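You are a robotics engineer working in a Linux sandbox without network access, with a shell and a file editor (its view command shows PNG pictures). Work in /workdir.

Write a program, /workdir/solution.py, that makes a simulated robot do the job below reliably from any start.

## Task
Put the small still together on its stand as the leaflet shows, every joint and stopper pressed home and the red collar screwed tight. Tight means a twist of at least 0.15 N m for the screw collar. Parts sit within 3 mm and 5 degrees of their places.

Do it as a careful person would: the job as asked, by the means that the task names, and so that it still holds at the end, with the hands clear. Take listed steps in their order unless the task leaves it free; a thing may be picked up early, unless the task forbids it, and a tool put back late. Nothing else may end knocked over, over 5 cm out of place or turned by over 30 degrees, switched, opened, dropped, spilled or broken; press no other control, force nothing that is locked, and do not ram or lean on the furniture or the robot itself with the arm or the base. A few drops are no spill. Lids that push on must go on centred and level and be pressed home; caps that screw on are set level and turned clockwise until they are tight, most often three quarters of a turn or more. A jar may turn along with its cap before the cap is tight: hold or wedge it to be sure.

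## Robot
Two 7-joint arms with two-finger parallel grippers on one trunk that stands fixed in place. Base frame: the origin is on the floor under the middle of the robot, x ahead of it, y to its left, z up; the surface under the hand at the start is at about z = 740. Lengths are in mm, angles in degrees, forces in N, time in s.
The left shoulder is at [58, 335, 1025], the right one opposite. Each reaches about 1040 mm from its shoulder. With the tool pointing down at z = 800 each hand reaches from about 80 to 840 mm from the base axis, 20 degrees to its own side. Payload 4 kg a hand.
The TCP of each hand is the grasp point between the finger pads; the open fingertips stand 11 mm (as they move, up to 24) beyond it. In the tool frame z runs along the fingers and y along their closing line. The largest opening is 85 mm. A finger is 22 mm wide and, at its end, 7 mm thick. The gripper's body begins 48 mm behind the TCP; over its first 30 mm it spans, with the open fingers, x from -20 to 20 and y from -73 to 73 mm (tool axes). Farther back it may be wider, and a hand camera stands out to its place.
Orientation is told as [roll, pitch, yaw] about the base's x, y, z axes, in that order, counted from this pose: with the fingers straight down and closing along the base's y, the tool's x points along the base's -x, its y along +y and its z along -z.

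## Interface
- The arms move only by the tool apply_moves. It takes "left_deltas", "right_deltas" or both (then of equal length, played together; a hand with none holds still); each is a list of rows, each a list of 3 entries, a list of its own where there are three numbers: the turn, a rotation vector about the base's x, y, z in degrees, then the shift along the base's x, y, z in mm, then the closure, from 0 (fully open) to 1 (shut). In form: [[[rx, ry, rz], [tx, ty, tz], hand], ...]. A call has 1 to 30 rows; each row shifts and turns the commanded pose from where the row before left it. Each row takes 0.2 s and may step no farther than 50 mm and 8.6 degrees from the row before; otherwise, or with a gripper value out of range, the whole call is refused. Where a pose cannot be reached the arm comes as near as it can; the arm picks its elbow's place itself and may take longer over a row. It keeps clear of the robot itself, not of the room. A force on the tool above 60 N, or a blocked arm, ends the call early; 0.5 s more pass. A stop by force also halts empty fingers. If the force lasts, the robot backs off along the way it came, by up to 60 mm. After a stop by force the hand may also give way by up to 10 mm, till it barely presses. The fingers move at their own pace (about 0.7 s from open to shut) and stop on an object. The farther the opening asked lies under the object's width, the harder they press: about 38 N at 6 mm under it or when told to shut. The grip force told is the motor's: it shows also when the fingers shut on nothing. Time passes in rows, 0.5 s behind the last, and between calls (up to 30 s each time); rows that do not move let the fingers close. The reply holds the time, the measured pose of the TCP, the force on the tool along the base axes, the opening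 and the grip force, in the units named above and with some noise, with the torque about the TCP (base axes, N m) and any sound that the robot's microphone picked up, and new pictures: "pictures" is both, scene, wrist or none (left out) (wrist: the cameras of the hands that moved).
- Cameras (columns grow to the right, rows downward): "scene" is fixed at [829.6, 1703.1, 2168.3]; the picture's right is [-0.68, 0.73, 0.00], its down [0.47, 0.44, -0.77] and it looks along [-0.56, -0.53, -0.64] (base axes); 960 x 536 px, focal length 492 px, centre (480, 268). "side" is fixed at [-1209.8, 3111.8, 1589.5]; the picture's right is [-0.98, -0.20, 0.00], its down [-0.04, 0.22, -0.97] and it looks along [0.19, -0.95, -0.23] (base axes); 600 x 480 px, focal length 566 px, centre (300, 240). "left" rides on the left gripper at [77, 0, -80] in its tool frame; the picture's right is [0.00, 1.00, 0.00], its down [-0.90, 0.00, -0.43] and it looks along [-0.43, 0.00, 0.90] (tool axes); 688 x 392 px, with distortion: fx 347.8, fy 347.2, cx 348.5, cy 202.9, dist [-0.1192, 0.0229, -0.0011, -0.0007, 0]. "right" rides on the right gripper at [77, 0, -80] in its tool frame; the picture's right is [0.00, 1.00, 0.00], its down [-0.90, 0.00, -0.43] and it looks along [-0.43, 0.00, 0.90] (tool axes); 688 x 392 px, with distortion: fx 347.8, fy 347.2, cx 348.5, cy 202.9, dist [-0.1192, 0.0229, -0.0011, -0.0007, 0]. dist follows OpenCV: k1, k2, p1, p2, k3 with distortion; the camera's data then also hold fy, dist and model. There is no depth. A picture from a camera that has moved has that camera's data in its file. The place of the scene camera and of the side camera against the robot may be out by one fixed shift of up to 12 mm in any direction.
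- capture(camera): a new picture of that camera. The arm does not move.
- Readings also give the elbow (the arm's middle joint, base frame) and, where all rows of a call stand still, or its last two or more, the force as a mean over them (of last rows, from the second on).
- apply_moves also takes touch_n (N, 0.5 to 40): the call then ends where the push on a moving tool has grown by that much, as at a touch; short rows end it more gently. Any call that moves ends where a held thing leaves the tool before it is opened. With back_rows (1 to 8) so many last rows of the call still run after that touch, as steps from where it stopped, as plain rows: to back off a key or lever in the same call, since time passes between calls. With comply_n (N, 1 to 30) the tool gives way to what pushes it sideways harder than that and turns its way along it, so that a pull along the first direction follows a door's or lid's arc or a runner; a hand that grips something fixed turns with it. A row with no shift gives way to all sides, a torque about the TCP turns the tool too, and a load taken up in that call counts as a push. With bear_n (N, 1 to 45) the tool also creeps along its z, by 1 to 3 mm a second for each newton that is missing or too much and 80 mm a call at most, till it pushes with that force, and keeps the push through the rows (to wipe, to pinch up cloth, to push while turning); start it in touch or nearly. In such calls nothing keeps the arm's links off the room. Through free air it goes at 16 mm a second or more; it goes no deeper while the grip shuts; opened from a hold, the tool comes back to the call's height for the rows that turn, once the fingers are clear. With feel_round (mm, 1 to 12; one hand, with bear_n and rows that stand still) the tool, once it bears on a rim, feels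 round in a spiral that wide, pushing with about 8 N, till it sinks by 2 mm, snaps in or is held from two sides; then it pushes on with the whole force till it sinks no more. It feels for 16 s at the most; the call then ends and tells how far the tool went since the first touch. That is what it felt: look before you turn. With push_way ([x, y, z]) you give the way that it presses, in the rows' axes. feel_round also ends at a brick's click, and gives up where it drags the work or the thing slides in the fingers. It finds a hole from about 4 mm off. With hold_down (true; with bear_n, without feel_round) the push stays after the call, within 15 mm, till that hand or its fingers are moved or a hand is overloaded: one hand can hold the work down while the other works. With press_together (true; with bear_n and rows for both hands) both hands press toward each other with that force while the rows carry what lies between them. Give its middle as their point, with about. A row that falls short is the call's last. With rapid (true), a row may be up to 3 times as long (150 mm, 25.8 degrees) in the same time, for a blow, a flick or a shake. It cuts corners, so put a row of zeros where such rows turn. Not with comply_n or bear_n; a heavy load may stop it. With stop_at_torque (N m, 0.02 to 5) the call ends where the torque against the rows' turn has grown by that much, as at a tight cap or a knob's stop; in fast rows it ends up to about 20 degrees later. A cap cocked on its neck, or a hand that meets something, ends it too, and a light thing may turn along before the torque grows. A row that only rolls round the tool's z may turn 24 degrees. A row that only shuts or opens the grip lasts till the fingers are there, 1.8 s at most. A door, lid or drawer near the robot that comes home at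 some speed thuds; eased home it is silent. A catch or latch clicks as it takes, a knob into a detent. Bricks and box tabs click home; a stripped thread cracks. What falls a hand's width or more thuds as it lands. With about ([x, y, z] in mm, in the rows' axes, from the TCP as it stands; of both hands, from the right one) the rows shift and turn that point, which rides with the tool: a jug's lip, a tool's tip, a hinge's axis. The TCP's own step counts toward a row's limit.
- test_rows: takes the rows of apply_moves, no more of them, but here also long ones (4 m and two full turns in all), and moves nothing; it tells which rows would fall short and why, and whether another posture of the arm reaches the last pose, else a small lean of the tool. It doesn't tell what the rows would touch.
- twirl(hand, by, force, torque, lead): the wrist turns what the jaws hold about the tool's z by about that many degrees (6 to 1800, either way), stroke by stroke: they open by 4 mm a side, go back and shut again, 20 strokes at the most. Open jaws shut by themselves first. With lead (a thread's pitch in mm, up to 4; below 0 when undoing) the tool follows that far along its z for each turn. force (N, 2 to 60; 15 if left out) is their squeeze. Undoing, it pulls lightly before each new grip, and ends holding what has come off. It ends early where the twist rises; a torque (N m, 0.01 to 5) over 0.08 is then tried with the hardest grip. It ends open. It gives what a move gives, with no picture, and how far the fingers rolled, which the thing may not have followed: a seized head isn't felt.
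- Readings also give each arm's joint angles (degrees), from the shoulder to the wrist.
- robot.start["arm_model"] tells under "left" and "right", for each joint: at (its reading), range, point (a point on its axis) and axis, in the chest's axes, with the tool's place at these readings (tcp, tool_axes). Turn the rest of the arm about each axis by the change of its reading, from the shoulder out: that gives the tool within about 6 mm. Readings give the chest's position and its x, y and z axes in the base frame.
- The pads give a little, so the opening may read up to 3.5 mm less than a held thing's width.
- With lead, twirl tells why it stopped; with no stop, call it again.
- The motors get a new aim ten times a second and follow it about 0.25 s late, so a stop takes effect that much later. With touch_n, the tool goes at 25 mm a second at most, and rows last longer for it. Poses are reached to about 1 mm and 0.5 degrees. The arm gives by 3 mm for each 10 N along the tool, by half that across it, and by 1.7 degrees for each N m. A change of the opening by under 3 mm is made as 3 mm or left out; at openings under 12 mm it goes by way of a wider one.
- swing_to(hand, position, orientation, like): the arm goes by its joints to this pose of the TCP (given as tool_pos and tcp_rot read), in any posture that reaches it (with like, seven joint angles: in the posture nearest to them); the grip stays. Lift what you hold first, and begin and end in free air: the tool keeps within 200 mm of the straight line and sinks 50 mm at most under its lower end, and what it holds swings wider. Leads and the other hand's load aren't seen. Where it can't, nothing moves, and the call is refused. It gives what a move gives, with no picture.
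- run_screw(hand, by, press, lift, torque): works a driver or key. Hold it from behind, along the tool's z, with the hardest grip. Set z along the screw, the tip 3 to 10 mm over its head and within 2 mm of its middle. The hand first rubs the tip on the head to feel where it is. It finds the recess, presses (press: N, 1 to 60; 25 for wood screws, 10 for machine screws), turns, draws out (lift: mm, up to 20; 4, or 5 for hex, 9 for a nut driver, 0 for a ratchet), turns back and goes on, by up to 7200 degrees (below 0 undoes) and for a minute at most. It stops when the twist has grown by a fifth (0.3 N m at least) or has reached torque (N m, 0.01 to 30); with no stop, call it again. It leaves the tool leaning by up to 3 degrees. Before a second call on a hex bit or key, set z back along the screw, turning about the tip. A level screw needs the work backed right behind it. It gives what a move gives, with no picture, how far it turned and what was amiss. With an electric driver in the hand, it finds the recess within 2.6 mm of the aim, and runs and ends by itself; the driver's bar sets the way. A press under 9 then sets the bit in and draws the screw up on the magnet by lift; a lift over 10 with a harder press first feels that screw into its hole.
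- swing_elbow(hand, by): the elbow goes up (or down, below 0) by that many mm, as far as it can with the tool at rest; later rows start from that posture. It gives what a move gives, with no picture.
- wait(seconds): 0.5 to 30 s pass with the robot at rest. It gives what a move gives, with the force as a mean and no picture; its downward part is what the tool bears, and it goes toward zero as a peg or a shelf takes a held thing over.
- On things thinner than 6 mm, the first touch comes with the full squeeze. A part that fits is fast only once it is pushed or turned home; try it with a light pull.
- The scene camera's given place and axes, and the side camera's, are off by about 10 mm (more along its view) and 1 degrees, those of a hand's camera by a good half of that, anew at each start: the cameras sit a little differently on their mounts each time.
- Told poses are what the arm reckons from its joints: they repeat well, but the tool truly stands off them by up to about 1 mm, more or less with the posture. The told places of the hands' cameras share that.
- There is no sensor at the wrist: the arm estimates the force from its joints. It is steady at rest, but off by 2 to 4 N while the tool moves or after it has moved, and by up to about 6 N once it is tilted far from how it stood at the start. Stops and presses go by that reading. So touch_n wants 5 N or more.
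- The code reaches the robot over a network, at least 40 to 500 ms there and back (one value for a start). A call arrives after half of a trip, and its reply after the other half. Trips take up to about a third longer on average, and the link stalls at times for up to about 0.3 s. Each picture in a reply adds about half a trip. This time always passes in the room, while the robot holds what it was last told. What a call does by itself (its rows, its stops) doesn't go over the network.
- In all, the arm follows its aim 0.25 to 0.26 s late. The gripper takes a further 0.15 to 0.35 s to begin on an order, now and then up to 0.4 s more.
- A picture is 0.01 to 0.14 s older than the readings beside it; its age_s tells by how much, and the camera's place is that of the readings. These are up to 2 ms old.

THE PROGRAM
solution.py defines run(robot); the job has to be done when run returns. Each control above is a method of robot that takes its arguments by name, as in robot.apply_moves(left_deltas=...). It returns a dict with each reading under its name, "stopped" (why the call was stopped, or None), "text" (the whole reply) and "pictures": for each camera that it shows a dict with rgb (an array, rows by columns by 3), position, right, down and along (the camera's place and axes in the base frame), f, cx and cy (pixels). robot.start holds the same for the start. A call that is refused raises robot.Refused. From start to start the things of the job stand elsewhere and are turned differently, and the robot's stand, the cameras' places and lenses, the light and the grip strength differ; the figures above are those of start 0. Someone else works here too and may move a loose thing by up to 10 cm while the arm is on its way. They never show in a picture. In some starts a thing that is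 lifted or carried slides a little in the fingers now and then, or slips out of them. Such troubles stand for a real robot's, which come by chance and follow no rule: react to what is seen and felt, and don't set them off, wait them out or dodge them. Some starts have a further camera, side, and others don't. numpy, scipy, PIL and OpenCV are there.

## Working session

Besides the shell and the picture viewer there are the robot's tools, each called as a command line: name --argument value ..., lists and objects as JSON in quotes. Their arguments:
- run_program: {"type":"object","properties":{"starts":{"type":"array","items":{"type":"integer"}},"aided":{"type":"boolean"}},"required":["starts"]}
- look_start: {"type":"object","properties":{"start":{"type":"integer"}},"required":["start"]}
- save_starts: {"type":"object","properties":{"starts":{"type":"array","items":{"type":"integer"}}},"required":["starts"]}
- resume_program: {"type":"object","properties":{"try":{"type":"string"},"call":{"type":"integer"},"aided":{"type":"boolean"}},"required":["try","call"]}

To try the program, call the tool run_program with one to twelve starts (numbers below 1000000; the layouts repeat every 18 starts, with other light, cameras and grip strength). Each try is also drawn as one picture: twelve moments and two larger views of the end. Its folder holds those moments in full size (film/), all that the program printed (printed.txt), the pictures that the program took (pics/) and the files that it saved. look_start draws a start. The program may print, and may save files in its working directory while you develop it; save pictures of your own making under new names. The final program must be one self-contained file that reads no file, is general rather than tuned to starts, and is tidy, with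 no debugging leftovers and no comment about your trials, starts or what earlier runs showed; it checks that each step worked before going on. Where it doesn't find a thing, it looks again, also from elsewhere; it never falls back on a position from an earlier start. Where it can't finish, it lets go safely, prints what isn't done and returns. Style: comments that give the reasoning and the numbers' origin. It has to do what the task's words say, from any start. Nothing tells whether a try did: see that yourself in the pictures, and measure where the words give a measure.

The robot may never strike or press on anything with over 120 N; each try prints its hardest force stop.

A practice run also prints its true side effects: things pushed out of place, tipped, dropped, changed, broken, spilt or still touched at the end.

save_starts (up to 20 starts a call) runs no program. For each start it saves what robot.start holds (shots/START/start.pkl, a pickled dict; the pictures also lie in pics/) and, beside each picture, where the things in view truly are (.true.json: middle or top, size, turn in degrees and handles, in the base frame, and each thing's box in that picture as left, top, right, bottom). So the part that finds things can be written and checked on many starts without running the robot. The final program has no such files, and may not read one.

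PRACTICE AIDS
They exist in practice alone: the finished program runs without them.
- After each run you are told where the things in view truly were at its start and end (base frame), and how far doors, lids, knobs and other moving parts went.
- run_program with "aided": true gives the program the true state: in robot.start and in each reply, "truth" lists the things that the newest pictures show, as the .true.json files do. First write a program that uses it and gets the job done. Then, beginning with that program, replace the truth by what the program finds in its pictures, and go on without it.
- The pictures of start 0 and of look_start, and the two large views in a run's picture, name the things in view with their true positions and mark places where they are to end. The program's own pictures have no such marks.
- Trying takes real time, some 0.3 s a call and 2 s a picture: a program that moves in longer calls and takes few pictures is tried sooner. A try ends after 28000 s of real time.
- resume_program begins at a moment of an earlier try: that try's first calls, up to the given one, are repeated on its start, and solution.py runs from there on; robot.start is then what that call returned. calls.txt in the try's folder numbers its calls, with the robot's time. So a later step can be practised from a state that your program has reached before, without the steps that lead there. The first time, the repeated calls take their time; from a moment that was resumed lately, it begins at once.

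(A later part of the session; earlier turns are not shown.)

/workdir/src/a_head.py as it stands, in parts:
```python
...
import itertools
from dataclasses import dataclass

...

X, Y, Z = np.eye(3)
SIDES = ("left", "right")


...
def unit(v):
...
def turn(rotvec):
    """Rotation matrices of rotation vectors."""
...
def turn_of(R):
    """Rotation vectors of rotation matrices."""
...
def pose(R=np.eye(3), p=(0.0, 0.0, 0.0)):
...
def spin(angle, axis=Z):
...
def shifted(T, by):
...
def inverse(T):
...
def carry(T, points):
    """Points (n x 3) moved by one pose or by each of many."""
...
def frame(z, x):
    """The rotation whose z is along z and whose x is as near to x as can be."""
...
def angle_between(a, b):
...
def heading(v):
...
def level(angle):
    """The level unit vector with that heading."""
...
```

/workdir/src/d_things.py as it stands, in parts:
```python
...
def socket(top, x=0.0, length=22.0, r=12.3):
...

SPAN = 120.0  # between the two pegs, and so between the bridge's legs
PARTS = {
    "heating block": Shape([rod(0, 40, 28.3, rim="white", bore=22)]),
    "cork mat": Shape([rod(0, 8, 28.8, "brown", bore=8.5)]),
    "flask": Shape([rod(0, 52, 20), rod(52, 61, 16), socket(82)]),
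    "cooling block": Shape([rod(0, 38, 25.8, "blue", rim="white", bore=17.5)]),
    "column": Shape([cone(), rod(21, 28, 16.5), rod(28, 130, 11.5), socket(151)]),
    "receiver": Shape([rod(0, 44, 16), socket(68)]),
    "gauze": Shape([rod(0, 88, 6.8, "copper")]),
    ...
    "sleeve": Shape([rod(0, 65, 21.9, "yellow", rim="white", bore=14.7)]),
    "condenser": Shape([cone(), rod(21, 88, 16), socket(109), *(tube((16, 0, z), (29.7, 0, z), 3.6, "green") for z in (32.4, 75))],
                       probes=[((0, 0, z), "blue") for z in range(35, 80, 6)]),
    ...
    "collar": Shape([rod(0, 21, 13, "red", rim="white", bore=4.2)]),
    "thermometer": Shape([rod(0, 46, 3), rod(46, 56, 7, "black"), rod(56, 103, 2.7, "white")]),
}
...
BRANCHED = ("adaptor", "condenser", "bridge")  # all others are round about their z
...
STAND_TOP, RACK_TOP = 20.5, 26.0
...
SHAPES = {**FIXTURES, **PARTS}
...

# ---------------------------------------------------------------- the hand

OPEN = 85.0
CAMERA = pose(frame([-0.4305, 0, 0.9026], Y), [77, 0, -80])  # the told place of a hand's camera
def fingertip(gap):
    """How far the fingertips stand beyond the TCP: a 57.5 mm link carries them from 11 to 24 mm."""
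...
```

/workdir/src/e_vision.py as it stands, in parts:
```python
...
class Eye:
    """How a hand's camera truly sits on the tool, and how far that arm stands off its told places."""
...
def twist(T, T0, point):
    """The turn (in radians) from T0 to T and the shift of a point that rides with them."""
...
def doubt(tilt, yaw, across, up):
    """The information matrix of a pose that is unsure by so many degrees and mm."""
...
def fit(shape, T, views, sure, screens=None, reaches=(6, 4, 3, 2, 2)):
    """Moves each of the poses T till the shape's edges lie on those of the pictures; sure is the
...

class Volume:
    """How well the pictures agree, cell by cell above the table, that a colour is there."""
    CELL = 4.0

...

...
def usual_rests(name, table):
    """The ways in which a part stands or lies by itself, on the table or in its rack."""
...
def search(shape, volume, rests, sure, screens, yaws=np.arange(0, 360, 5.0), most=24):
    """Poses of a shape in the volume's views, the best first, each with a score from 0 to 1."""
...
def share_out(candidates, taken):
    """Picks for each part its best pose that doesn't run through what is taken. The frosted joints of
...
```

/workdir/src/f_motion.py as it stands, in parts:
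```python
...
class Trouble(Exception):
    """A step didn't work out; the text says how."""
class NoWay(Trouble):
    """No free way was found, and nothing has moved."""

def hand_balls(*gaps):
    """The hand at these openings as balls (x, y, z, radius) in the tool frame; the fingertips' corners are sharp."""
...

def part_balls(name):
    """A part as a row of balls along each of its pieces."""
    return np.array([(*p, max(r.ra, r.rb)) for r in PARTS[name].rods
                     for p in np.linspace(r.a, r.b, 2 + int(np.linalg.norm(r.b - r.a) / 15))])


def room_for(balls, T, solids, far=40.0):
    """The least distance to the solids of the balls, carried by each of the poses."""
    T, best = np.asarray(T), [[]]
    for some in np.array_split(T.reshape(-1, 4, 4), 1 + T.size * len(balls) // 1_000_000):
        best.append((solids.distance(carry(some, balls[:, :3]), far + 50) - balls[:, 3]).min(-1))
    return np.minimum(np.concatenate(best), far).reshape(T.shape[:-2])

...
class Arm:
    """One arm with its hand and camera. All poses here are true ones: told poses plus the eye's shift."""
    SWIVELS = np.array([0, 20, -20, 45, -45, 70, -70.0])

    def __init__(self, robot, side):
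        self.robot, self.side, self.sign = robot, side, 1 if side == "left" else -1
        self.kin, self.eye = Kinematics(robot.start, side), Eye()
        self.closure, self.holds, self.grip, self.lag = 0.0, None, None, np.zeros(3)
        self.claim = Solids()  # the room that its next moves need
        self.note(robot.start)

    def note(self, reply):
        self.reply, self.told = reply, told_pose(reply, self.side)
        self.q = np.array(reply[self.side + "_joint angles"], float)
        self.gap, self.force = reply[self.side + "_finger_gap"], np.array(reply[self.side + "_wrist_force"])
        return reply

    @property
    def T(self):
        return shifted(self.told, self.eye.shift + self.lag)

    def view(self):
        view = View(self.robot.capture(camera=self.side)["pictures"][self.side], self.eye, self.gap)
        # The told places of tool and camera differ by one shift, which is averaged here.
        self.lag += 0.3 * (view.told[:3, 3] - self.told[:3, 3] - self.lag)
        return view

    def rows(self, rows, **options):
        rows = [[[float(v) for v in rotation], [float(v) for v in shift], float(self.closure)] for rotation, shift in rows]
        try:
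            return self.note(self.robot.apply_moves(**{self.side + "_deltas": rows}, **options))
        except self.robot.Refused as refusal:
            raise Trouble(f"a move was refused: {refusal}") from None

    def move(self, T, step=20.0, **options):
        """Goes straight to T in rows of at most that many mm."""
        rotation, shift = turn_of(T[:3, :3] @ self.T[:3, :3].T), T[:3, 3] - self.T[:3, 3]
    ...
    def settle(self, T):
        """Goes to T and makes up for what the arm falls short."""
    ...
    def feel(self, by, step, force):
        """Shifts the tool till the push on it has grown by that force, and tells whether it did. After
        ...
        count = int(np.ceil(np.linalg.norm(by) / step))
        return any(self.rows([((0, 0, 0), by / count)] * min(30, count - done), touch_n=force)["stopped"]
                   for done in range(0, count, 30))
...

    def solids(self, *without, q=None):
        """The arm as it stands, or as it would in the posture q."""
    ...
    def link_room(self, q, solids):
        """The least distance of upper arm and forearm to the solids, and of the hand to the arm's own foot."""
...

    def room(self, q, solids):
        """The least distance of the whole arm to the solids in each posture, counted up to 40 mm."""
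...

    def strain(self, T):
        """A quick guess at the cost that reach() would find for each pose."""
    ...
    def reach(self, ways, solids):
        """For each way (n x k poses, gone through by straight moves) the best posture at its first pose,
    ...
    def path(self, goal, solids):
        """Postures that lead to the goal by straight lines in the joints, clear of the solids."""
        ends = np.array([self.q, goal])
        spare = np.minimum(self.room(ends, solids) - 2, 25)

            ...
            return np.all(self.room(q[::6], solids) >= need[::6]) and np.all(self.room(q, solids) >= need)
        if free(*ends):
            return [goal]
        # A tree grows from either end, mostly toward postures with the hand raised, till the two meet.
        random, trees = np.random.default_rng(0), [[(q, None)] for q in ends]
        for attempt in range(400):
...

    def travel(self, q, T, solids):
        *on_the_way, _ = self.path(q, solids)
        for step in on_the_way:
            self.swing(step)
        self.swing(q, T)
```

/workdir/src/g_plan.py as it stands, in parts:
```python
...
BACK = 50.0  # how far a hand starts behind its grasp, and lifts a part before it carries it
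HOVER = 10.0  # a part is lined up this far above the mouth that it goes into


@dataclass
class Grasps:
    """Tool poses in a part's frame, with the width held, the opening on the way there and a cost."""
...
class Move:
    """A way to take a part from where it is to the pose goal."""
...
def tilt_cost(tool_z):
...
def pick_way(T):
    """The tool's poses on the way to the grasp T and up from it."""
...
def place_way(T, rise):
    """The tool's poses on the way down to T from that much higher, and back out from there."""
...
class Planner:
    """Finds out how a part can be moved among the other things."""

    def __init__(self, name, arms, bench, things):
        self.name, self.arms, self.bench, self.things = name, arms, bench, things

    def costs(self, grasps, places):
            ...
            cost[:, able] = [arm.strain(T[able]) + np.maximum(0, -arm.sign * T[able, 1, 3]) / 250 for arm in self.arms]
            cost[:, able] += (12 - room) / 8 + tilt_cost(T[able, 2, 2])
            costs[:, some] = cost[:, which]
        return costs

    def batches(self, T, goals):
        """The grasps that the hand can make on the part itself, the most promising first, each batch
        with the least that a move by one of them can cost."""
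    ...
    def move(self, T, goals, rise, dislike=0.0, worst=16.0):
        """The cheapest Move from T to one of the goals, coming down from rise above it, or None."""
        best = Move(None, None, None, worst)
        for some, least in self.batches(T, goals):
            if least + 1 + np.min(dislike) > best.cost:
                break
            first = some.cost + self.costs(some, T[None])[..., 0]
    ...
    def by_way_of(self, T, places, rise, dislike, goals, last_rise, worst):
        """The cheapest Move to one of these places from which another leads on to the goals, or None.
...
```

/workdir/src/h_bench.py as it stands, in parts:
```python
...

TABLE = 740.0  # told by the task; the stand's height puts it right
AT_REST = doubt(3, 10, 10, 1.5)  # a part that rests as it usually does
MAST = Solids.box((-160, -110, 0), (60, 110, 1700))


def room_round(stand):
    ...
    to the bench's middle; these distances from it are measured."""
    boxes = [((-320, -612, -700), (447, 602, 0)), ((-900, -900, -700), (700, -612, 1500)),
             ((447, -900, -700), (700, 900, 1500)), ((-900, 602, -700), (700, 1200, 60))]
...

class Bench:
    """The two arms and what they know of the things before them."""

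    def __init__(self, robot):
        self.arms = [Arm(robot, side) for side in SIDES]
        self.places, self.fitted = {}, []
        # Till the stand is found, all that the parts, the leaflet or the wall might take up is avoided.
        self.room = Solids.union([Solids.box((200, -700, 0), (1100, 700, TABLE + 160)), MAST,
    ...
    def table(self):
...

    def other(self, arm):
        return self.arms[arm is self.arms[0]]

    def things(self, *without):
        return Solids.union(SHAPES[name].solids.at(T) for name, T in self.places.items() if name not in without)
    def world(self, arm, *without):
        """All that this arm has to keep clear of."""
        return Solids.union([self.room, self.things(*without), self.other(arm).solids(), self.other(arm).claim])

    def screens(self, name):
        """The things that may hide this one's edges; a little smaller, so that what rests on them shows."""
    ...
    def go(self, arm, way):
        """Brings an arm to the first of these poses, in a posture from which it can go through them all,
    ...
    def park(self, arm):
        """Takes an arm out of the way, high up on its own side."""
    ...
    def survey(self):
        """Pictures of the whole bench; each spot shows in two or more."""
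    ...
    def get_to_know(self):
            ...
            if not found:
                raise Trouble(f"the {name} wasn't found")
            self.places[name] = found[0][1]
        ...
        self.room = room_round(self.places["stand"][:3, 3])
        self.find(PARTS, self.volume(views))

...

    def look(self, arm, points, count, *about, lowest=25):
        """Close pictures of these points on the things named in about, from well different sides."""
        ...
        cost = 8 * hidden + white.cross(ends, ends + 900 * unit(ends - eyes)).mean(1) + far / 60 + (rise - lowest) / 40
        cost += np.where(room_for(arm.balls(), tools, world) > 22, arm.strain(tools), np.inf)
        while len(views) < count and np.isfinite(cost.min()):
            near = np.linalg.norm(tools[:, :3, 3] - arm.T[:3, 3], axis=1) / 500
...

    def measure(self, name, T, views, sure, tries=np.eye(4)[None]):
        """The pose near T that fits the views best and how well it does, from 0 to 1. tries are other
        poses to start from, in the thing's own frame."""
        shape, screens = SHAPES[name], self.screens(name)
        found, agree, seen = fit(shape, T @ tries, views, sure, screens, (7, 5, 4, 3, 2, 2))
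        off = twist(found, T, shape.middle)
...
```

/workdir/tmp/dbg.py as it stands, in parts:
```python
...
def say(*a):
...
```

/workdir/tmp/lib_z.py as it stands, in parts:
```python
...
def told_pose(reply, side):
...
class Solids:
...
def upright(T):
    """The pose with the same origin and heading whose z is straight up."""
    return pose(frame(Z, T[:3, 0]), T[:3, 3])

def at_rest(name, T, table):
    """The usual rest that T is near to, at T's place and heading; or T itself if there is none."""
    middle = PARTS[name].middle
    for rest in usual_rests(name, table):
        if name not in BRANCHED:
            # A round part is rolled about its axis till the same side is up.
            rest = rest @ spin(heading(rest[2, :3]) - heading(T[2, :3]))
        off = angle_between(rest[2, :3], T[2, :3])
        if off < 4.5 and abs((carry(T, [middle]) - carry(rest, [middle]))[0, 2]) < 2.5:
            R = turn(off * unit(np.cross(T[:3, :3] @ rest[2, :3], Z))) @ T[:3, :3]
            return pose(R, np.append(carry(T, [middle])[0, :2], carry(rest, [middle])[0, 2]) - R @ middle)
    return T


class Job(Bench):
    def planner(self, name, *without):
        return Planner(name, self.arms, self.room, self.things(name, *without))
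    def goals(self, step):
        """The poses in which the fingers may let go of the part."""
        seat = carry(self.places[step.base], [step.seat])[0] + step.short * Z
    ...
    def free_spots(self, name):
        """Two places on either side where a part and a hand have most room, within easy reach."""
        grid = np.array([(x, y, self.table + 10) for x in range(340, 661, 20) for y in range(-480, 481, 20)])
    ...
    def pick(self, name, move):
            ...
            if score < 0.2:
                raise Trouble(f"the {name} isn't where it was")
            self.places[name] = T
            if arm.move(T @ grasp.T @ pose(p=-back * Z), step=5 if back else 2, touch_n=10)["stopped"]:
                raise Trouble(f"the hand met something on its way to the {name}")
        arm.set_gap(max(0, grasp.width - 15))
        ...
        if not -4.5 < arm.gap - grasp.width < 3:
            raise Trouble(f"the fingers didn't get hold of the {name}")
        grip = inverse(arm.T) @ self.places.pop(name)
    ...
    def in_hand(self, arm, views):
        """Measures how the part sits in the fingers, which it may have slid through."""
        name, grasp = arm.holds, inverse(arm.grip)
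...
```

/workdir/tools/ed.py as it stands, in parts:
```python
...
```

```bash
cd /workdir; PYTHONPATH=tools python - <<'E'
from ed import edit
edit('src/f_motion.py',
'''    """No free way was found, and nothing has moved."""''','''    """No free way was found; the arm stands in free air."""''',
('def part_balls(name):','def room_for('),'''def part_balls(name):
    """A part as a row of balls inside each of its pieces and small ones round both rims of it."""
    balls = []
    for r in PARTS[name].rods:
        length, R = np.linalg.norm(r.b - r.a), frame(r.b - r.a, [0.8, 0.6, 0.01])
        size, around = min(max(r.ra, r.rb), length / 2), level(np.linspace(0, 360, 3 + int(r.rb / 2.5), endpoint=False)) @ R.T
        balls += [(*p, size) for p in np.linspace(r.a + size * R[:, 2], r.b - size * R[:, 2], int(np.ceil(length / 15)))]
        balls += [(*p, 1.0) for p in (*(r.a + (r.ra - 1) * around), *(r.b + (r.rb - 1) * around))]
    return np.array(balls)


''',
('''    SWIVELS = np.array''','''    @property
    def T(self):'''),'''    SWIVELS = np.array([0, 20, -20, 45, -45, 70, -70.0])
    STIFFNESS = 1.6  # N for each mm that the aim lies beyond a touch, as measured on the bench

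    def __init__(self, robot, side):
        self.robot, self.side, self.sign = robot, side, 1 if side == "left" else -1
        self.kin, self.eye, self.other = Kinematics(robot.start, side), Eye(), None
        self.closure, self.lag, self.random = 0.0, np.zeros(3), np.random.default_rng(0)
        self.holds, self.grip, self.width = None, None, 0.0  # a part's name, its pose in the tool, the gap on it
        self.claim = Solids()  # the room that its next moves need
        self.note(robot.start)

    def note(self, reply):
        self.told, self.q = told_pose(reply, self.side), np.array(reply[self.side + "_joint angles"], float)
        self.gap, self.force = reply[self.side + "_finger_gap"], np.array(reply[self.side + "_wrist_force"])

    def call(self, control, **arguments):
        """Runs one of the robot's controls, and watches over what both hands hold."""
        try:
            reply = getattr(self.robot, control)(**arguments)
        except self.robot.Refused as refusal:
            raise NoWay(f"{control} was refused: {refusal}") from None
        self.note(reply)
        self.other.note(reply)
        stopped = reply["stopped"] or ""
        for arm in (self, self.other):
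            if arm.holds and (arm.gap < arm.width - 5 or "left the tool" in stopped):
                name, arm.holds = arm.holds, None
                raise Trouble(f"the {name} slipped out of the fingers")
        if stopped and control != "twirl" and "as much as was asked" not in stopped:
            raise Trouble(f"the {self.side} arm was {stopped}")
        return reply

''',
('''    def rows(self, rows''','''    def move(self, T'''),'''    def rows(self, rows, **options):
        """Plays rows of a turn and a shift each; tells whether they ended at a touch."""
        rows = [[[float(v) for v in rotation], [float(v) for v in shift], float(self.closure)] for rotation, shift in rows]
        return bool(self.call("apply_moves", **{self.side + "_deltas": rows}, **options)["stopped"])

''',
'''        """Goes straight to T in rows of at most that many mm."""''','''        """Goes straight to T through free air, in rows of at most that many mm."""''',
('''        return any(self.rows([((0, 0, 0), by / count)]''','''    def solids(self, *without'''),'''        return any(self.rows([(NONE, by / count)] * min(30, count - done), touch_n=force) for done in range(0, count, 30))

    def press(self, force, give, step=5.0):
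        """From a touch, pushes down till that force is met or the tool has sunk by give, and lets up
        again. Tells whether the force was met."""
        top, pushed = self.T[2, 3], 0.0
        while self.force[2] < force and top - self.T[2, 3] < give and pushed < give + force:
            more = np.clip((force + 1 - self.force[2]) / self.STIFFNESS, 1, step)
            self.rows([(NONE, -more * Z), (NONE, NONE), (NONE, NONE)])
            pushed += more
        met = self.force[2] >= force
        self.rows([(NONE, (pushed - top + self.T[2, 3] - 0.5) / 3 * Z)] * 3)
        return met

    def set_gap(self, gap):
        self.closure = float(np.clip(1 - gap / OPEN, 0, 1))
        self.rows([(NONE, NONE)])

    def swing(self, q, T=None, piece=60):
        """Goes by the joints to q, in pieces short enough for swing_to to keep to that line."""
        q0, count = self.q, int(np.ceil(np.abs(q - self.q).max() / piece + 1e-6))
        for i in range(1, count + 1):
            like = q0 + (q - q0) * i / count
            goal = shifted(T, -self.eye.shift - self.lag) if T is not None and i == count else self.kin.forward(like)[0]
            try:
                self.call("swing_to", hand=self.side, position=goal[:3, 3].tolist(), orientation=told_angles(goal), like=like.tolist())
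            except NoWay:
                if piece < 20:
                    raise
                return self.swing(q, T, piece / 4)

''',
('''    def room(self, q, solids):''','''    def strain(self'''),'''    def rooms(self, q, solids):
        """For each posture, the distance to the solids of each ball and last of the links, up to 40 mm."""
        balls = self.balls()
        each = solids.distance(carry(self.kin.forward(q)[0], balls[:, :3]), 90) - balls[:, 3]
        return np.minimum(np.concatenate([each, self.link_room(q, solids)[..., None] - 10], -1), 40)

    def room(self, q, solids):
        return self.rooms(q, solids).min(-1)

''',
('''        spare = np.minimum(self.room(ends''','''        if free(*ends)'''),'''        spare = self.rooms(ends, solids) - 2

        def free(a, b):
            q = np.linspace(a, b, 2 + int(np.abs(b - a).max() / 1.5))
            # Each ball keeps 25 mm, but less near an end where it has less itself.
            need = np.minimum(25, (spare + 0.8 * np.abs(q[:, None] - ends).max(-1, keepdims=True)).min(1))
            return np.all(self.rooms(q[::6], solids) >= need[::6]) and np.all(self.rooms(q, solids) >= need)
''',
"random, trees = np.random.default_rng(0), ","random, trees = self.random, ",
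('''    def travel(self''',None),'''    def travel(self, q, T, solids):
        """Goes to the pose T in the posture q; where room is short there, it comes down from above."""
        over, reached = self.kin.follow(q, shifted(T, 35 * Z))
        roomier = reached and self.room(over, solids) - 5 > self.room(q, solids) < 25
        for step in self.path(over, solids) if roomier else self.path(q, solids)[:-1]:
            self.swing(step)
        self.swing(q, T)
''')
edit('src/a_head.py','X, Y, Z = np.eye(3)\n','X, Y, Z = np.eye(3)\nNONE = np.zeros(3)\n')
edit('src/g_plan.py',
'HOVER = 10.0 ','HOVER = 14.0 ',
'''    def __init__(self, name, arms, bench, things):
        self.name, self.arms, self.bench, self.things = name, arms, bench, things
''','''    def __init__(self, name, arms, bench, things, shunned):
        self.name, self.arms, self.bench, self.things, self.shunned = name, arms, bench, things, shunned
''',
'''            cost[:, able] += (12 - room) / 8 + tilt_cost(T[able, 2, 2])
''','''            cost[:, able] += (12 - room) / 8 + tilt_cost(T[able, 2, 2])
            # A hand that lies nearly flat on the table leaves its body too little room.
            cost += 8 * ((T[:, 2, 2] > -0.45) & (T[:, 2, 3] < TABLE + 45))
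            for bad in self.shunned:
                cost += 3 * (np.abs((T - bad) * (60, 60, 60, 1)).max((1, 2)) < 20)
''',
'''        best = Move(None, None, None, worst)
''','''        best = Move(None, None, None, worst)
        # The less a part is turned, the shorter is its way through the air.
        dislike = dislike + np.linalg.norm(turn_of(goals[:, :3, :3] @ T[:3, :3].T), axis=1) / 300
''')
edit('src/d_things.py',
"SPAN = 120.0 ","TABLE = 740.0  # told by the task; the stand's height puts it right\nSPAN = 120.0 ",
('''@dataclass
class Step:''','''

# ---------------------------------------------------------------- the hand'''),'''# How far under a part's width the fingers are sent: the foam and the rubber give 1 mm for 4 and for
# 9 N and have to stay round; all other parts get the full squeeze.
SQUEEZE = {**dict.fromkeys(PARTS, 15.0), "sleeve": 6.0, "bush": 3.5}
PLAY = ("stand", "heating block", "cork mat", "cooling block", "gauze", "sleeve")  # not centred by a joint


@dataclass
class Step:
    """The part goes straight down onto or into its base, till its origin is at seat in the base's frame."""
    name: str
    base: str
    seat: tuple
    depth: float  # how far the two overlap then
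    press: float = 0.0  # the push that sends a joint or stopper home
    yaw: float = None  # the heading of a branched part's x
    short: float = 0.0  # how far above its seat the fingers have to let go of it


# The leaflet's order. A ground joint snaps home at about 16 N.
STEPS = [
    Step("heating block", "stand", (0, SPAN / 2, STAND_TOP + 1.5), 15),
    Step("cork mat", "stand", (0, -SPAN / 2, STAND_TOP + 1.5), 15),
    Step("flask", "heating block", (0, 0, 14), 26),
    Step("cooling block", "stand", (0, -SPAN / 2, STAND_TOP + 9.5), 7),
    Step("column", "flask", (0, 0, 61), 21, press=25),
    Step("receiver", "cooling block", (0, 0, 14), 24),
    Step("gauze", "column", (0, 0, 28.5), 122.5, short=46),
    Step("adaptor", "receiver", (0, 0, 47), 21, press=25, yaw=-90),
    Step("sleeve", "column", (0, 0, 28), 123),
    Step("condenser", "adaptor", (0, 0, 40), 21, press=25, yaw=0),
    Step("drying tube", "adaptor", (45, 0, 40), 16, press=25),
    Step("bridge", "condenser", (0, 0, 88), 21, press=25, yaw=90),
    Step("plug", "drying tube", (0, 0, 59), 10, press=25),
    Step("bush", "bridge", (SPAN, 0, 72), 8, press=25),
    Step("stopper", "bridge", (0, 0, 43), 17, press=25),
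    Step("collar", "bridge", (SPAN, 0, 70), 16),
    Step("thermometer", "collar", (0, 0, -25), 46, press=15),
]
''')
edit('src/h_bench.py',
"TABLE = 740.0  # told by the task; the stand's height puts it right\n","",
"AT_REST = doubt(3, 10, 10, 1.5)  # a part that rests as it usually does\n","""AT_REST = doubt(3, 10, 10, 1.5)  # a part that rests as it usually does
ASKEW = doubt(10, 10, 10, 6)  # one that leans on something or lies on top of it
UNMOVED = doubt(0.5, 1, 0.5, 0.5)
""",
"((-320, -612, -700), (447, 602, 0))","((-800, -612, -700), (447, 602, 0))",
'''class Bench:
''','''def at_rest(name, T, table):
    """The usual rest that T is near to, at T's place and heading; or T itself if there is none."""
    middle = PARTS[name].middle
    for rest in usual_rests(name, table):
        if name not in BRANCHED:
            # A round part is rolled about its axis till the same side is up.
            rest = rest @ spin(heading(rest[2, :3]) - heading(T[2, :3]))
        off = angle_between(rest[2, :3], T[2, :3])
        if off < 4.5 and abs((carry(T, [middle]) - carry(rest, [middle]))[0, 2]) < 2.5:
            R = turn(off * unit(np.cross(T[:3, :3] @ rest[2, :3], Z))) @ T[:3, :3]
            return pose(R, np.append(carry(T, [middle])[0, :2], carry(rest, [middle])[0, 2]) - R @ middle)
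    return T


class Bench:
''',
'''        self.places, self.fitted = {}, []
''','''        self.arms[0].other, self.arms[1].other = self.arms[::-1]
        self.places, self.fitted = {}, []
''',
('''    def other(self, arm):''','''    def things(self'''),'''    def loose(self):
        """The parts that are known to lie about."""
        return [name for name in PARTS if name in self.places and name not in self.fitted]

    def missing(self):
        return PARTS.keys() - self.places.keys()

''',
('''    def screens(self, name):''','''    def view(self'''),'''    def screens(self, *without):
        """What may hide a thing's edges; a little smaller than it is, so that what rests on it shows."""
        things = Solids.union(SHAPES[name].opaque.at(T) for name, T in self.places.items() if name not in without)
        return Solids(things.T, things.half - 1.5, things.round)

''',
('''        self.find(PARTS, self.volume(views))''','''    def look(self'''),'''        self.take_stock(views)

    def fits(self, name, views):
        """How well a part shows at its place, from 0 to 1. One that is there reaches 0.6 to 0.9."""
        return self.measure(name, self.places[name], views, UNMOVED)[1] if name in self.places else 0.0

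    def take_stock(self, views):
        """Goes through pictures of the whole bench for the parts that are missing or have moved."""
        for name in self.loose():
            if self.fits(name, views) < 0.45:
                del self.places[name]
        sought, volume = [name for name in PARTS if name in self.missing()], self.volume(views)
        self.find(sought, volume, usual_rests, AT_REST)
        for name in sorted(sought, key=lambda name: -self.fits(name, views)):
            if self.fits(name, views) < 0.35:
                self.find_askew(name, volume)
            if 0 < self.fits(name, views) < 0.6:
                self.inspect(name)

    def find(self, names, volume, rests, sure):
        """Looks for these parts anew, wherever no other thing is known to be."""
        for name in names:
            self.places.pop(name, None)
        candidates = [(score, name, T) for name in names
                      for score, T in search(PARTS[name], volume, rests(name, self.table), sure, self.screens()) if score > 0.15]
        for name, (score, T) in share_out(candidates, self.things("wide rack", "long rack")).items():
            self.places[name] = at_rest(name, T, self.table)

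    def find_askew(self, name, volume):
        """Tries all odd rests of a part, and takes one that fits clearly better than the place it has."""
        T, score = self.places.get(name), self.fits(name, volume.views)
        self.find([name], volume, odd_rests, ASKEW)
        if T is not None and self.fits(name, volume.views) < score + 0.05:
            self.places[name] = T

    def inspect(self, name):
        """Looks closely for a part within 100 mm of where it was last seen, and checks its neighbours."""
        middle = carry(self.places[name], [PARTS[name].middle])[0]
        arm = self.arms[int(middle[1] < 0)]
        self.park(arm.other)
        views = self.look(arm, middle + 100 * level(np.arange(0, 360, 90.0)), 3, name, lowest=50)
        volume = self.volume(views, middle[:2] - 190, middle[:2] + 190)
        self.find([name], volume, usual_rests, AT_REST)
        if self.fits(name, views) < 0.55:
            self.find_askew(name, volume)
        if self.fits(name, views) < 0.25:
            self.places.pop(name, None)

''',
'''        cost += np.where(room_for(arm.balls(), tools, world) > 22, arm.strain(tools), np.inf)
''','''        # The hand stays off the table as far as it can, since a loose part may have been moved.
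        room, height = room_for(arm.balls(), tools, world, 45), room_for(arm.balls(), tools, self.room, 100)
        cost += np.where(room > 22, arm.strain(tools) + (45 - room) / 20 + (100 - height) / 30, np.inf)
''',
('''    def measure(self''',None),'''    def measure(self, name, T, views, sure, tries=np.eye(4)[None]):
        """The pose near T that fits the views best and how well it does, from 0 to 1. tries are other
        poses to start from, in the thing's own frame."""
        return best_fit(SHAPES[name], T, views, sure, self.screens(name), tries)
''')
s=open('src/h_bench.py').read().replace('self.other(arm)','arm.other');open('src/h_bench.py','w').write(s)
edit('src/e_vision.py','''class Volume:
''','''def best_fit(shape, T, views, sure, screens, tries=np.eye(4)[None]):
    """The best of the fits that start from T, moved by each of the tries, and its share of edges found."""
    found, agree, seen = fit(shape, T @ tries, views, sure, screens, (7, 5, 4, 3, 2, 2))
    score = agree.sum(1) / (seen.sum(1) + 6)
    # Of two fits that are about as good, the one nearer to T is taken.
    best = np.argmax(score - np.abs(carry(found, shape.marks) - carry(T, shape.marks)).max((1, 2)) / 200)
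    return found[best], score[best]


class Volume:
''')
E
cat > src/i_job.py <<'E'


# ---------------------------------------------------------------- handling a part

STANDING = ("heating block", "cork mat", "flask", "cooling block", "receiver", "sleeve", "bridge", "stopper", "plug", "bush", "collar")
TOUCH = 6.0  # N; the force is reckoned from the joints, so a lighter touch can't be told


def upright(T):
    """The pose with the same origin and heading whose z is straight up."""
    return pose(frame(Z, T[:3, 0]), T[:3, 3])


class Handler(Bench):
    """Takes parts up, carries them and puts them down on the table."""

    def __init__(self, robot):
        super().__init__(robot)
        self.shunned = []  # tool poses from which a try has failed
        self.inspected = None  # the part that a close look has just found

    def planner(self, name, things=None, arms=None):
        return Planner(name, arms or self.arms, self.room, things or self.things(name), self.shunned)

    def free_spots(self, name):
        """Two places on either side where a part and a hand have most room, within easy reach."""
        grid = np.array([(x, y, self.table + 10) for x in range(340, 661, 20) for y in range(-480, 481, 20)])
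        stand = self.places["stand"][:3, 3]
        room = np.minimum(self.things(name).distance(grid), np.minimum(grid[:, 0] - stand[0] + 320, grid[:, 1] - stand[1] + 560))
        worth, spots = np.minimum(room, 150) - np.hypot(grid[:, 0] - 460, np.abs(grid[:, 1]) - 260) / 8, []
        for side in (1, -1, 1, -1):
            spots.append(grid[np.argmax(np.where(side * grid[:, 1] > 0, worth, -np.inf))] * (1, 1, 0))
            worth[np.linalg.norm(grid[:, :2] - spots[-1][:2], axis=1) < 120] = -1e3
        return np.array(spots)

    def table_places(self, name, T):
        """Sets of poses in which a part that is now at T can be left on the table, each with their costs."""
        rests, sets = usual_rests(name, self.table), []
        lying = sorted((rest for rest in rests[1:] if rest[2, 2] < 0.5), key=lambda rest: -rest[2, :3] @ T[2, :3])
        standing = [rests[name == "bridge"]] if name in STANDING else []
        for rest, cost in zip(standing + lying[:1], [0.5 * bool(lying)] * len(standing) + [0.0]):
            turned = spin(np.arange(0, 360, 30.0)) @ shifted(rest, -carry(rest, [PARTS[name].middle])[0] * (1, 1, 0))
            places = shifted(turned[:, None], self.free_spots(name)).reshape(-1, 4, 4)
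            room = room_for(part_balls(name), places, self.things(name))
            if (room > 15).any():
                sets.append((places[room > 15], cost + (40 - room[room > 15]) / 25))
        return sets

    def pick(self, name, move):
        """Takes the part, after making sure that it is still there, and lifts it."""
        arm, grasp, views = move.arm, move.grasp, []
        self.shunned.append(self.places[name] @ grasp.T)
        arm.set_gap(grasp.opening)
        self.go(arm, pick_way(self.places[name] @ grasp.T))
        start = arm.T
        try:
            for back in (14, 0):
                views.append(self.view(arm))
                T, score = self.measure(name, self.places[name], views, doubt(1, 4, 3, 1))
                say("  seen", score, carry(T, [PARTS[name].middle]) - carry(self.places[name], [PARTS[name].middle]), off(name, T))
                # Glass seen along its axis shows little; then the close look's place is kept.
                if score > 0.35:
                    self.places[name] = at_rest(name, T, self.table)
                elif score < 0.08 or back and self.inspected != name:
                    raise Trouble(f"the {name} isn't where it was")
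                # A tilted arm may feel a touch where there is none, so only the third one counts.
                T = self.places[name] @ grasp.T @ pose(p=-back * Z)
                if all(arm.move(T, step=5 if back else 2, touch_n=10) for _ in range(3)):
                    raise Trouble(f"the hand met something on its way to the {name}")
            arm.set_gap(max(0, grasp.width - SQUEEZE[name]))
            say("  grip", arm.gap, grasp.width, arm.force)
            if not -min(6, SQUEEZE[name] - 0.7) < arm.gap - grasp.width < 3:
                raise Trouble(f"the fingers didn't get hold of the {name}")
        except Trouble:
            arm.set_gap(grasp.opening)
            arm.move(start, step=8)
            self.inspect(name)
            self.inspected = name
            raise
        # The fingers push the part to the middle between them.
        grip = inverse(arm.T) @ self.places.pop(name)
        arm.holds, arm.grip, arm.width, self.inspected = name, shifted(grip, -(grip @ grasp.T)[1, 3] * Y), arm.gap, None
        self.shunned.pop()
        arm.move(shifted(arm.T, BACK * Z), step=8)

    def in_hand(self, arm, views):
        """Measures how the part sits in the fingers, which it may have slid through."""
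        name, grasp, T = arm.holds, inverse(arm.grip), arm.T @ arm.grip
        axes, roll = block_diag(arm.T[:3, :3], arm.T[:3, :3]), np.append(T[:3, 2], NONE) * np.radians(4) * (name in BRANCHED)

        def sure(*spread):
            spread = axes @ np.diag(np.append(np.radians(spread[:3]), spread[3:]) ** 2) @ axes.T
            return np.linalg.inv(spread + np.outer(roll, roll))
        found, score = self.measure(name, T, views, sure(0.25, 0.4, 0.25, 2, 2, 2))
        # Between flat pads a part can turn about their closing line and slide along them, and little else.
        slides = [NONE, 7 * X, -7 * X, 7 * Z, -7 * Z] if score < 0.45 else [NONE]
        tries = np.array([grasp @ pose(turn(angle * Y), slide) @ arm.grip for angle in (0, 6, -6, 14, -14) for slide in slides])
        slid, slid_score = self.measure(name, T, views, sure(1, 5, 1, 4, 2, 4), tries)
        say("  held", score, twist(found, T, NONE) * np.repeat([57.3, 1], 3), slid_score, twist(slid, T, NONE) * np.repeat([57.3, 1], 3), off(name, found))
        if slid_score > score + 0.06:
            found, score = slid, slid_score
        if score > 0.2:
            arm.grip = inverse(arm.T) @ found
        return score > 0.2

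    def bring(self, arm, goals, rise, first=None):
        """Carries the held part to rise above first, or else above the best of the goals that the hand
        can get to as it now holds it. Gives the pose taken."""
        held = Grasps(inverse(arm.grip)[None], np.array([arm.gap]), np.array([arm.gap + 6]), np.zeros(1))
        costs = self.planner(arm.holds, arms=[arm]).costs(held, goals)[0, 0]
        others = [goals[k] for k in np.argsort(costs)[:6] if np.isfinite(costs[k])]
        for goal in others if first is None else [first, *others]:
            with contextlib.suppress(NoWay):
                self.go(arm, place_way(goal @ held.T[0], rise))
                return goal
        raise NoWay(f"the {arm.holds} can't be brought to its place")

    def lower(self, arm, T, step=1.0):
        """Goes down till it touches, to 3 mm under T at most; gives how far above T it then is."""
        arm.feel((T[2, 3] - 3 - arm.T[2, 3]) * Z, step, TOUCH)
        say("  low", arm.T[2, 3] - T[2, 3], arm.force)
        return arm.T[2, 3] - T[2, 3]

    def let_go(self, arm, opening):
        self.places[arm.holds], arm.holds = arm.T @ arm.grip, None
        arm.set_gap(opening)
        arm.move(arm.T @ pose(p=-BACK * Z), step=8)
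        arm.claim = Solids()

    def put_down(self, arm, move=None):
        """Leaves the held part on the table, at the move's goal if there is one."""
        name, sets = arm.holds, self.table_places(arm.holds, arm.T @ arm.grip)
        goal = self.bring(arm, np.concatenate([np.zeros((0, 4, 4)), *(places for places, _ in sets)]), HOVER + 10, move and move.goal)
        self.in_hand(arm, [self.view(arm), *self.look(arm.other, carry(arm.T @ arm.grip, PARTS[name].marks), 1, name)])
        T = goal @ inverse(arm.grip)
        arm.settle(shifted(T, 8 * Z))
        self.lower(arm, T, 0.7)
        self.let_go(arm, move.grasp.opening if move else arm.gap + 10)
        self.places[name] = goal

    def way_aside(self, name, things=None):
        """The cheapest Move that takes a part to a free place on the table, or None."""
        planner, best = self.planner(name, things), None
        for places, cost in self.table_places(name, self.places[name]):
            best = planner.move(self.places[name], places, HOVER, cost, best.cost if best else 16.0) or best
        return best

    def set_aside(self, names):
        """Moves the first of these parts that can be moved, and tells whether there was one."""
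        for name in names:
            if move := self.way_aside(name):
                say("aside", name, move.arm.side, move.cost, move.goal[:3, 3])
                self.pick(name, move)
                self.put_down(move.arm, move)
                return True
        return False

    def near(self, name, poses, within):
        """The other loose parts that come so near to this one at any of the poses, the nearest first."""
        room = {other: room_for(part_balls(name), poses, PARTS[other].solids.at(self.places[other]), 200).min()
                for other in self.loose() if other != name}
        return sorted((other for other in room if room[other] < within), key=room.get)


# ---------------------------------------------------------------- building the still

IN_STILL = doubt(0.2, 1, 2, 1.5)  # a part that stands in the still, as the other hand's camera sees it
TIGHT = 0.22  # N m; half as much again as the task asks


class Job(Handler):
    def __init__(self, robot):
        super().__init__(robot)
        self.unfound = set()

    def seat(self, step, places=None):
        """The part's pose in the finished still."""
        return pose(turn((step.yaw or 0) * Z), carry((places or self.places)[step.base], [step.seat])[0])

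    def goals(self, step):
        """The poses in which the fingers may let go of the part."""
        return shifted(self.seat(step), step.short * Z) @ spin(np.arange(0, 360 if step.yaw is None else 1, 15.0))

    def cornered(self):
        """The loose parts near the stand that a hand could hardly get at once the still has grown."""
        places, names = dict(self.places), []
        for step in STEPS:
            if step.name in self.loose():
                things = Solids.union(SHAPES[name].solids.at(T) for name, T in places.items() if name != step.name)
                off_stand = carry(inverse(places["stand"]) @ places[step.name], PARTS[step.name].marks)
                if self.fitted != STEPS and np.abs(off_stand[:, 1]).min() < 240 and off_stand[:, 0].max() > -150:
                    later, now = self.way_aside(step.name, things), self.way_aside(step.name)
                    say("  cornered?", step.name, now and now.cost, later and later.cost)
                    if now and (not later or later.cost > max(6, now.cost + 2.5)):
                        names.append(step.name)
                places[step.name] = self.seat(step, places)
            elif step.name not in places:
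                places[step.name] = self.seat(step, places)
        return names

    def plan(self, step):
        """The next Move for this step, or None, and whether it brings the part to its seat. Where no one
        grasp serves at both ends, the part stops over on the table or, turned another way, in its socket."""
        name, last_rise = step.name, step.depth - step.short + HOVER
        planner, T, goals = self.planner(name), self.places[name], self.goals(step)
        best = direct = planner.move(T, goals, last_rise)
        if not direct or direct.cost > 6:
            stopovers = [(places, cost + 2.5, HOVER) for places, cost in self.table_places(name, T)]
            if name in ("adaptor", "condenser") and T[2, 3] < goals[0, 2, 3] - 10:
                places, balls = goals[0] @ spin(np.arange(15, 360, 15.0)), part_balls(name)
                stopovers.insert(0, (places[room_for(balls[balls[:, 0] > 20], places, self.things(name)) > 5], 1.5, last_rise))
            for places, cost, rise in stopovers:
                best = planner.by_way_of(T, places, rise, cost, goals, last_rise, best.cost if best else 25.0) or best
        return best, best is direct

    def mouth_shift(self, step, mouth, views):
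        """How far the mouth that belongs at that point stands off it in the views. All joined pieces right
        under it count, since the mouth itself may be clear glass."""
        shape, T, hidden = SHAPES[step.base], self.places[step.base], [step.base]
        if step.base not in PLAY:
            T, hidden = pose(p=mouth), [name for name in self.fitted if name not in PLAY]
            rods = [replace(r, **dict(zip("ab", carry(self.places[name], [r.a, r.b]) - mouth))) for name in hidden for r in PARTS[name].rods]
            shape = Shape([r for r in rods if np.abs([r.a[:2], r.b[:2]]).max() < 3 and r.b[2] > -80])
        found, score = best_fit(shape, T, views, doubt(0.02, 0.2, 2, 1) if step.base == "stand" else IN_STILL, self.screens(*hidden))
        say("  mouth", score, carry(found @ inverse(T), [mouth])[0] - mouth, angle_between(found[:3, 2], Z))
        return carry(found @ inverse(T), [mouth])[0] - mouth if score > 0.2 else None

    def line_up(self, arm, step, goal):
        """Has the other hand's camera look at the held part and the mouth under it from two sides, so that
        its own errors are the same for both. Gives the tool's pose with the part on its seat."""
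        seat, views = shifted(goal, -step.short * Z), []
        mouths = carry(seat, [NONE, (SPAN, 0, 6)] if step.name == "bridge" else [NONE]) + step.depth * Z
        for lowest in (25, 15):
            points = [*carry(arm.T @ arm.grip, PARTS[step.name].marks), *(mouths - 15 * Z)]
            views += self.look(arm.other, points, 2, step.name, step.base, lowest=lowest)
            shifts = [self.mouth_shift(step, mouth, views) for mouth in mouths]
            if self.in_hand(arm, views) and all(shift is not None for shift in shifts):
                break
        else:
            raise Trouble(f"the {step.name} and its seat can't be made out")
        R = (goal if step.name in BRANCHED else upright(arm.T @ arm.grip))[:3, :3]
        # The bridge is turned till it runs from one mouth to the other.
        R = turn(np.degrees(np.cross(R[:, 0], shifts[-1] - shifts[0])[2] / SPAN) * Z) @ R
        middle = mouths.mean(0) - step.depth * Z
        return pose(R, middle + np.mean(shifts, 0) - R @ carry(inverse(seat), [middle])[0]) @ inverse(arm.grip)

    def insert(self, arm, step, move, stay):
        """Lowers the held part till it is stay above its seat. Where it lands on the rim instead, it
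        tries the spots round about and then looks again. Gives the tool's pose with the part on its seat."""
        goals = self.goals(step) if stay == step.short else move.goal[None]
        goal = self.bring(arm, goals, step.depth - step.short + HOVER, move.goal)
        for _ in range(2):
            seated = self.line_up(arm, step, goal)
            arm.settle(shifted(seated, max(step.depth + 4, min(step.depth + HOVER, arm.T[2, 3] - seated[2, 3])) * Z))
            for aside in (NONE, *(1.2 * level(np.arange(0, 360, 90.0)))):
                arm.settle(shifted(seated, aside + (step.depth + 3) * Z))
                left = stay + self.lower(arm, shifted(seated, (stay + 3 * bool(stay)) * Z), 1 if step.depth < 40 else 2) + 3 * bool(stay)
                if left < max(stay + 3, min(step.depth - 3.5, 9)):
                    return seated
                arm.rows([(NONE, (step.depth + 3 - left) / 8 * Z)] * 8)
            arm.move(shifted(seated, (step.depth + HOVER) * Z), step=5)
        self.shunned.append(seated)
        raise Trouble(f"the {step.name} doesn't go onto its seat")

    def over(self, point, gap, opening, tilts):
        """Brings a hand over that point of the still. Gives its arm, and the tool's pose with the middle
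        between the fingertips at the point."""
        R = (turn(np.outer(np.arange(0, 360, 15.0), Z))[:, None] @ turn(np.outer(tilts, Y)) @ TOOL_DOWN).reshape(-1, 3, 3)
        T = pose(R, point - fingertip(gap) * R[:, :, 2])
        ways = shifted(T[:, None], np.outer((22, 12, 0), Z))
        cost = (20 - room_for(hand_balls(opening), ways[:, :2], self.things(), 20).min(1)) / 8 + 20 * tilt_cost(T[:, 2, 2])
        found = [arm.reach(ways, Solids.union([self.room, self.things()])) for arm in self.arms]
        costs = np.array([cost + strain + np.abs(q - arm.q).max(1) / 100 for arm, (q, strain) in zip(self.arms, found)])
        a, k = np.unravel_index(np.argmin(costs), costs.shape)
        say("  over", self.arms[a].side, costs[a, k], angle_between(T[k, :3, 2], -Z))
        self.arms[a].set_gap(opening)
        self.go(self.arms[a], ways[k])
        return self.arms[a], T[k]

    def press_on(self, step, x=0.0):
        """Presses with the fingertips on the top of the part's leg at x, which also feels how high it stands."""
        top = max((r for r in PARTS[step.name].rods if r.a[0] == r.b[0] == x), key=lambda r: r.b[2])
        gap = max(0, 2 * top.rb - 13)  # the 7 mm thick fingers cover the rim on either side
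        arm, T = self.over(carry(self.places[step.name], [top.b])[0], gap, gap, (0, 8, -8, 16, -16))
        T = shifted(T, min(top.rb, 11) * abs(T[2, 0]) * Z)
        arm.settle(shifted(T, 10 * Z))
        met = arm.press(step.press + 5, self.lower(arm, T) + 3)
        left = arm.T[2, 3] - T[2, 3]
        say("  pressed on", met, left)
        arm.move(shifted(T, 22 * Z), step=8)
        arm.claim = Solids()
        return met and left < 2.5

    def tighten(self):
        """Screws the collar down; tells whether it took the torque."""
        arm, T = self.over(carry(self.places["collar"], [(0, 0, 9)])[0], 26, 38, (0,))
        arm.settle(T)
        for _ in range(3):
            reply = arm.call("twirl", hand=arm.side, by=540, force=25, torque=TIGHT, lead=2)
            say("  twirl", arm.T[:3, 3] - T[:3, 3], [l for l in reply["text"].split("\n") if not l.startswith(("left", "right", "chest", "clock"))], list(reply)[-8:])
            if reply["stopped"]:
                break
        arm.set_gap(40)
        arm.move(shifted(arm.T, 22 * Z), step=8)
        arm.claim = Solids()
        return True

    def shows(self, name, views):
        """Whether the views show the part on its seat."""
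        T, score = self.measure(name, self.places[name], views, doubt(0.5, 3, 1.5, 1.5))
        say("  after", score, T[:3, 3] - self.places[name][:3, 3], angle_between(T[:3, 2], Z), off(name, T))
        return score > 0.25 and np.linalg.norm(twist(T, self.places[name], PARTS[name].middle)[3:]) < 4.5

    def fit_part(self, step, move):
        """Puts the held part on its seat and sends it home."""
        arm, name = move.arm, step.name
        seated, home = self.insert(arm, step, move, step.short), not step.press
        if step.press and name != "bush":
            home = arm.press(step.press, arm.T[2, 3] - seated[2, 3] + 2.5) and abs(arm.T[2, 3] - seated[2, 3]) < 2.5
            say("  pressed", home, arm.T[2, 3] - seated[2, 3])
        self.let_go(arm, move.grasp.opening)
        self.places[name] = pose((upright(self.places[name]) if step.yaw is None else self.seat(step))[:3, :3], self.seat(step)[:3, 3])
        self.fitted.append(name)
        if not (self.shows(name, [self.view(arm)]) or self.shows(name, self.look(arm.other, carry(self.places[name], PARTS[name].marks), 2, name))):
            say("  NOT SEEN")
        if name == "bridge":
            home = all([self.press_on(step, SPAN), self.press_on(step)])
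        elif name == "collar":
            home = self.tighten()
        elif not home and name != "thermometer":
            home = self.press_on(step)
        say("  home", home)

    def advance(self, step):
        """Does the next thing that this step needs."""
        name = step.name
        for arm in self.arms:
            if arm.holds:
                self.put_down(arm)
        if name in self.missing() or self.missing() - self.unfound:
            self.take_stock(self.survey())
            self.unfound = self.missing()
            if name in self.unfound:
                raise Trouble(f"the {name} wasn't found")
        lifted = shifted(self.places[name], np.outer(np.arange(6, BACK, 4), Z))
        falling = shifted(self.seat(step), np.outer(np.arange(0, step.depth + HOVER, 5), Z))
        if self.set_aside(self.near(name, falling, 6) + self.near(name, lifted, -1)):
            return
        move, final = self.plan(step)
        if not move:
            if not self.set_aside(self.near(name, np.array([self.places[name], self.seat(step)]), 90)):
                raise Trouble(f"no way was found to take the {name}")
            return
        say(name, move.arm.side, final, move.cost, move.goal[:3, 3], "tilts", angle_between((self.places[name] @ move.grasp.T)[:3, 2], -Z), angle_between((move.goal @ move.grasp.T)[:3, 2], -Z))
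        self.pick(name, move)
        if final:
            self.fit_part(step, move)
        elif move.goal[2, 3] < self.table + 40:
            self.put_down(move.arm, move)
        else:
            # It is let go just short of where the joint would begin to hold.
            self.insert(move.arm, step, move, 2.5)
            self.let_go(move.arm, move.grasp.opening)
            self.places[name] = shifted(move.goal, 1.4 * Z)

    def do(self, step):
        for _ in range(8):
            try:
                self.advance(step)
            except Trouble as trouble:
                say("!!", trouble)
            if step.name in self.fitted:
                return
        raise Trouble(f"the {step.name} couldn't be fitted")

    def prepare(self):
        self.get_to_know()
        for name in self.cornered():
            try:
                self.set_aside([name])
            except Trouble as trouble:
                say("!!", trouble)
                break


def run(robot):
    job = Job(robot)
    job.prepare()
    for step in STEPS:
        if step.name not in job.fitted:
            job.do(step)
    for arm in job.arms:
        job.park(arm)
E
sed -i 's/^from dataclasses import dataclass/from dataclasses import dataclass, replace/' src/a_head.py; cat tools/build.py
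```

```text
import glob,sys,types
def source(upto='z'):
    return ''.join(open(f).read() for f in sorted(glob.glob('/workdir/src/[a-z]_*.py')) if f.split('/')[-1][0]<=upto)
def load(upto='z'):
    open('/workdir/tmp/lib_%s.py'%upto,'w').write(source(upto))
    sys.path.insert(0,'/workdir/tmp')
    return __import__('lib_'+upto)
```

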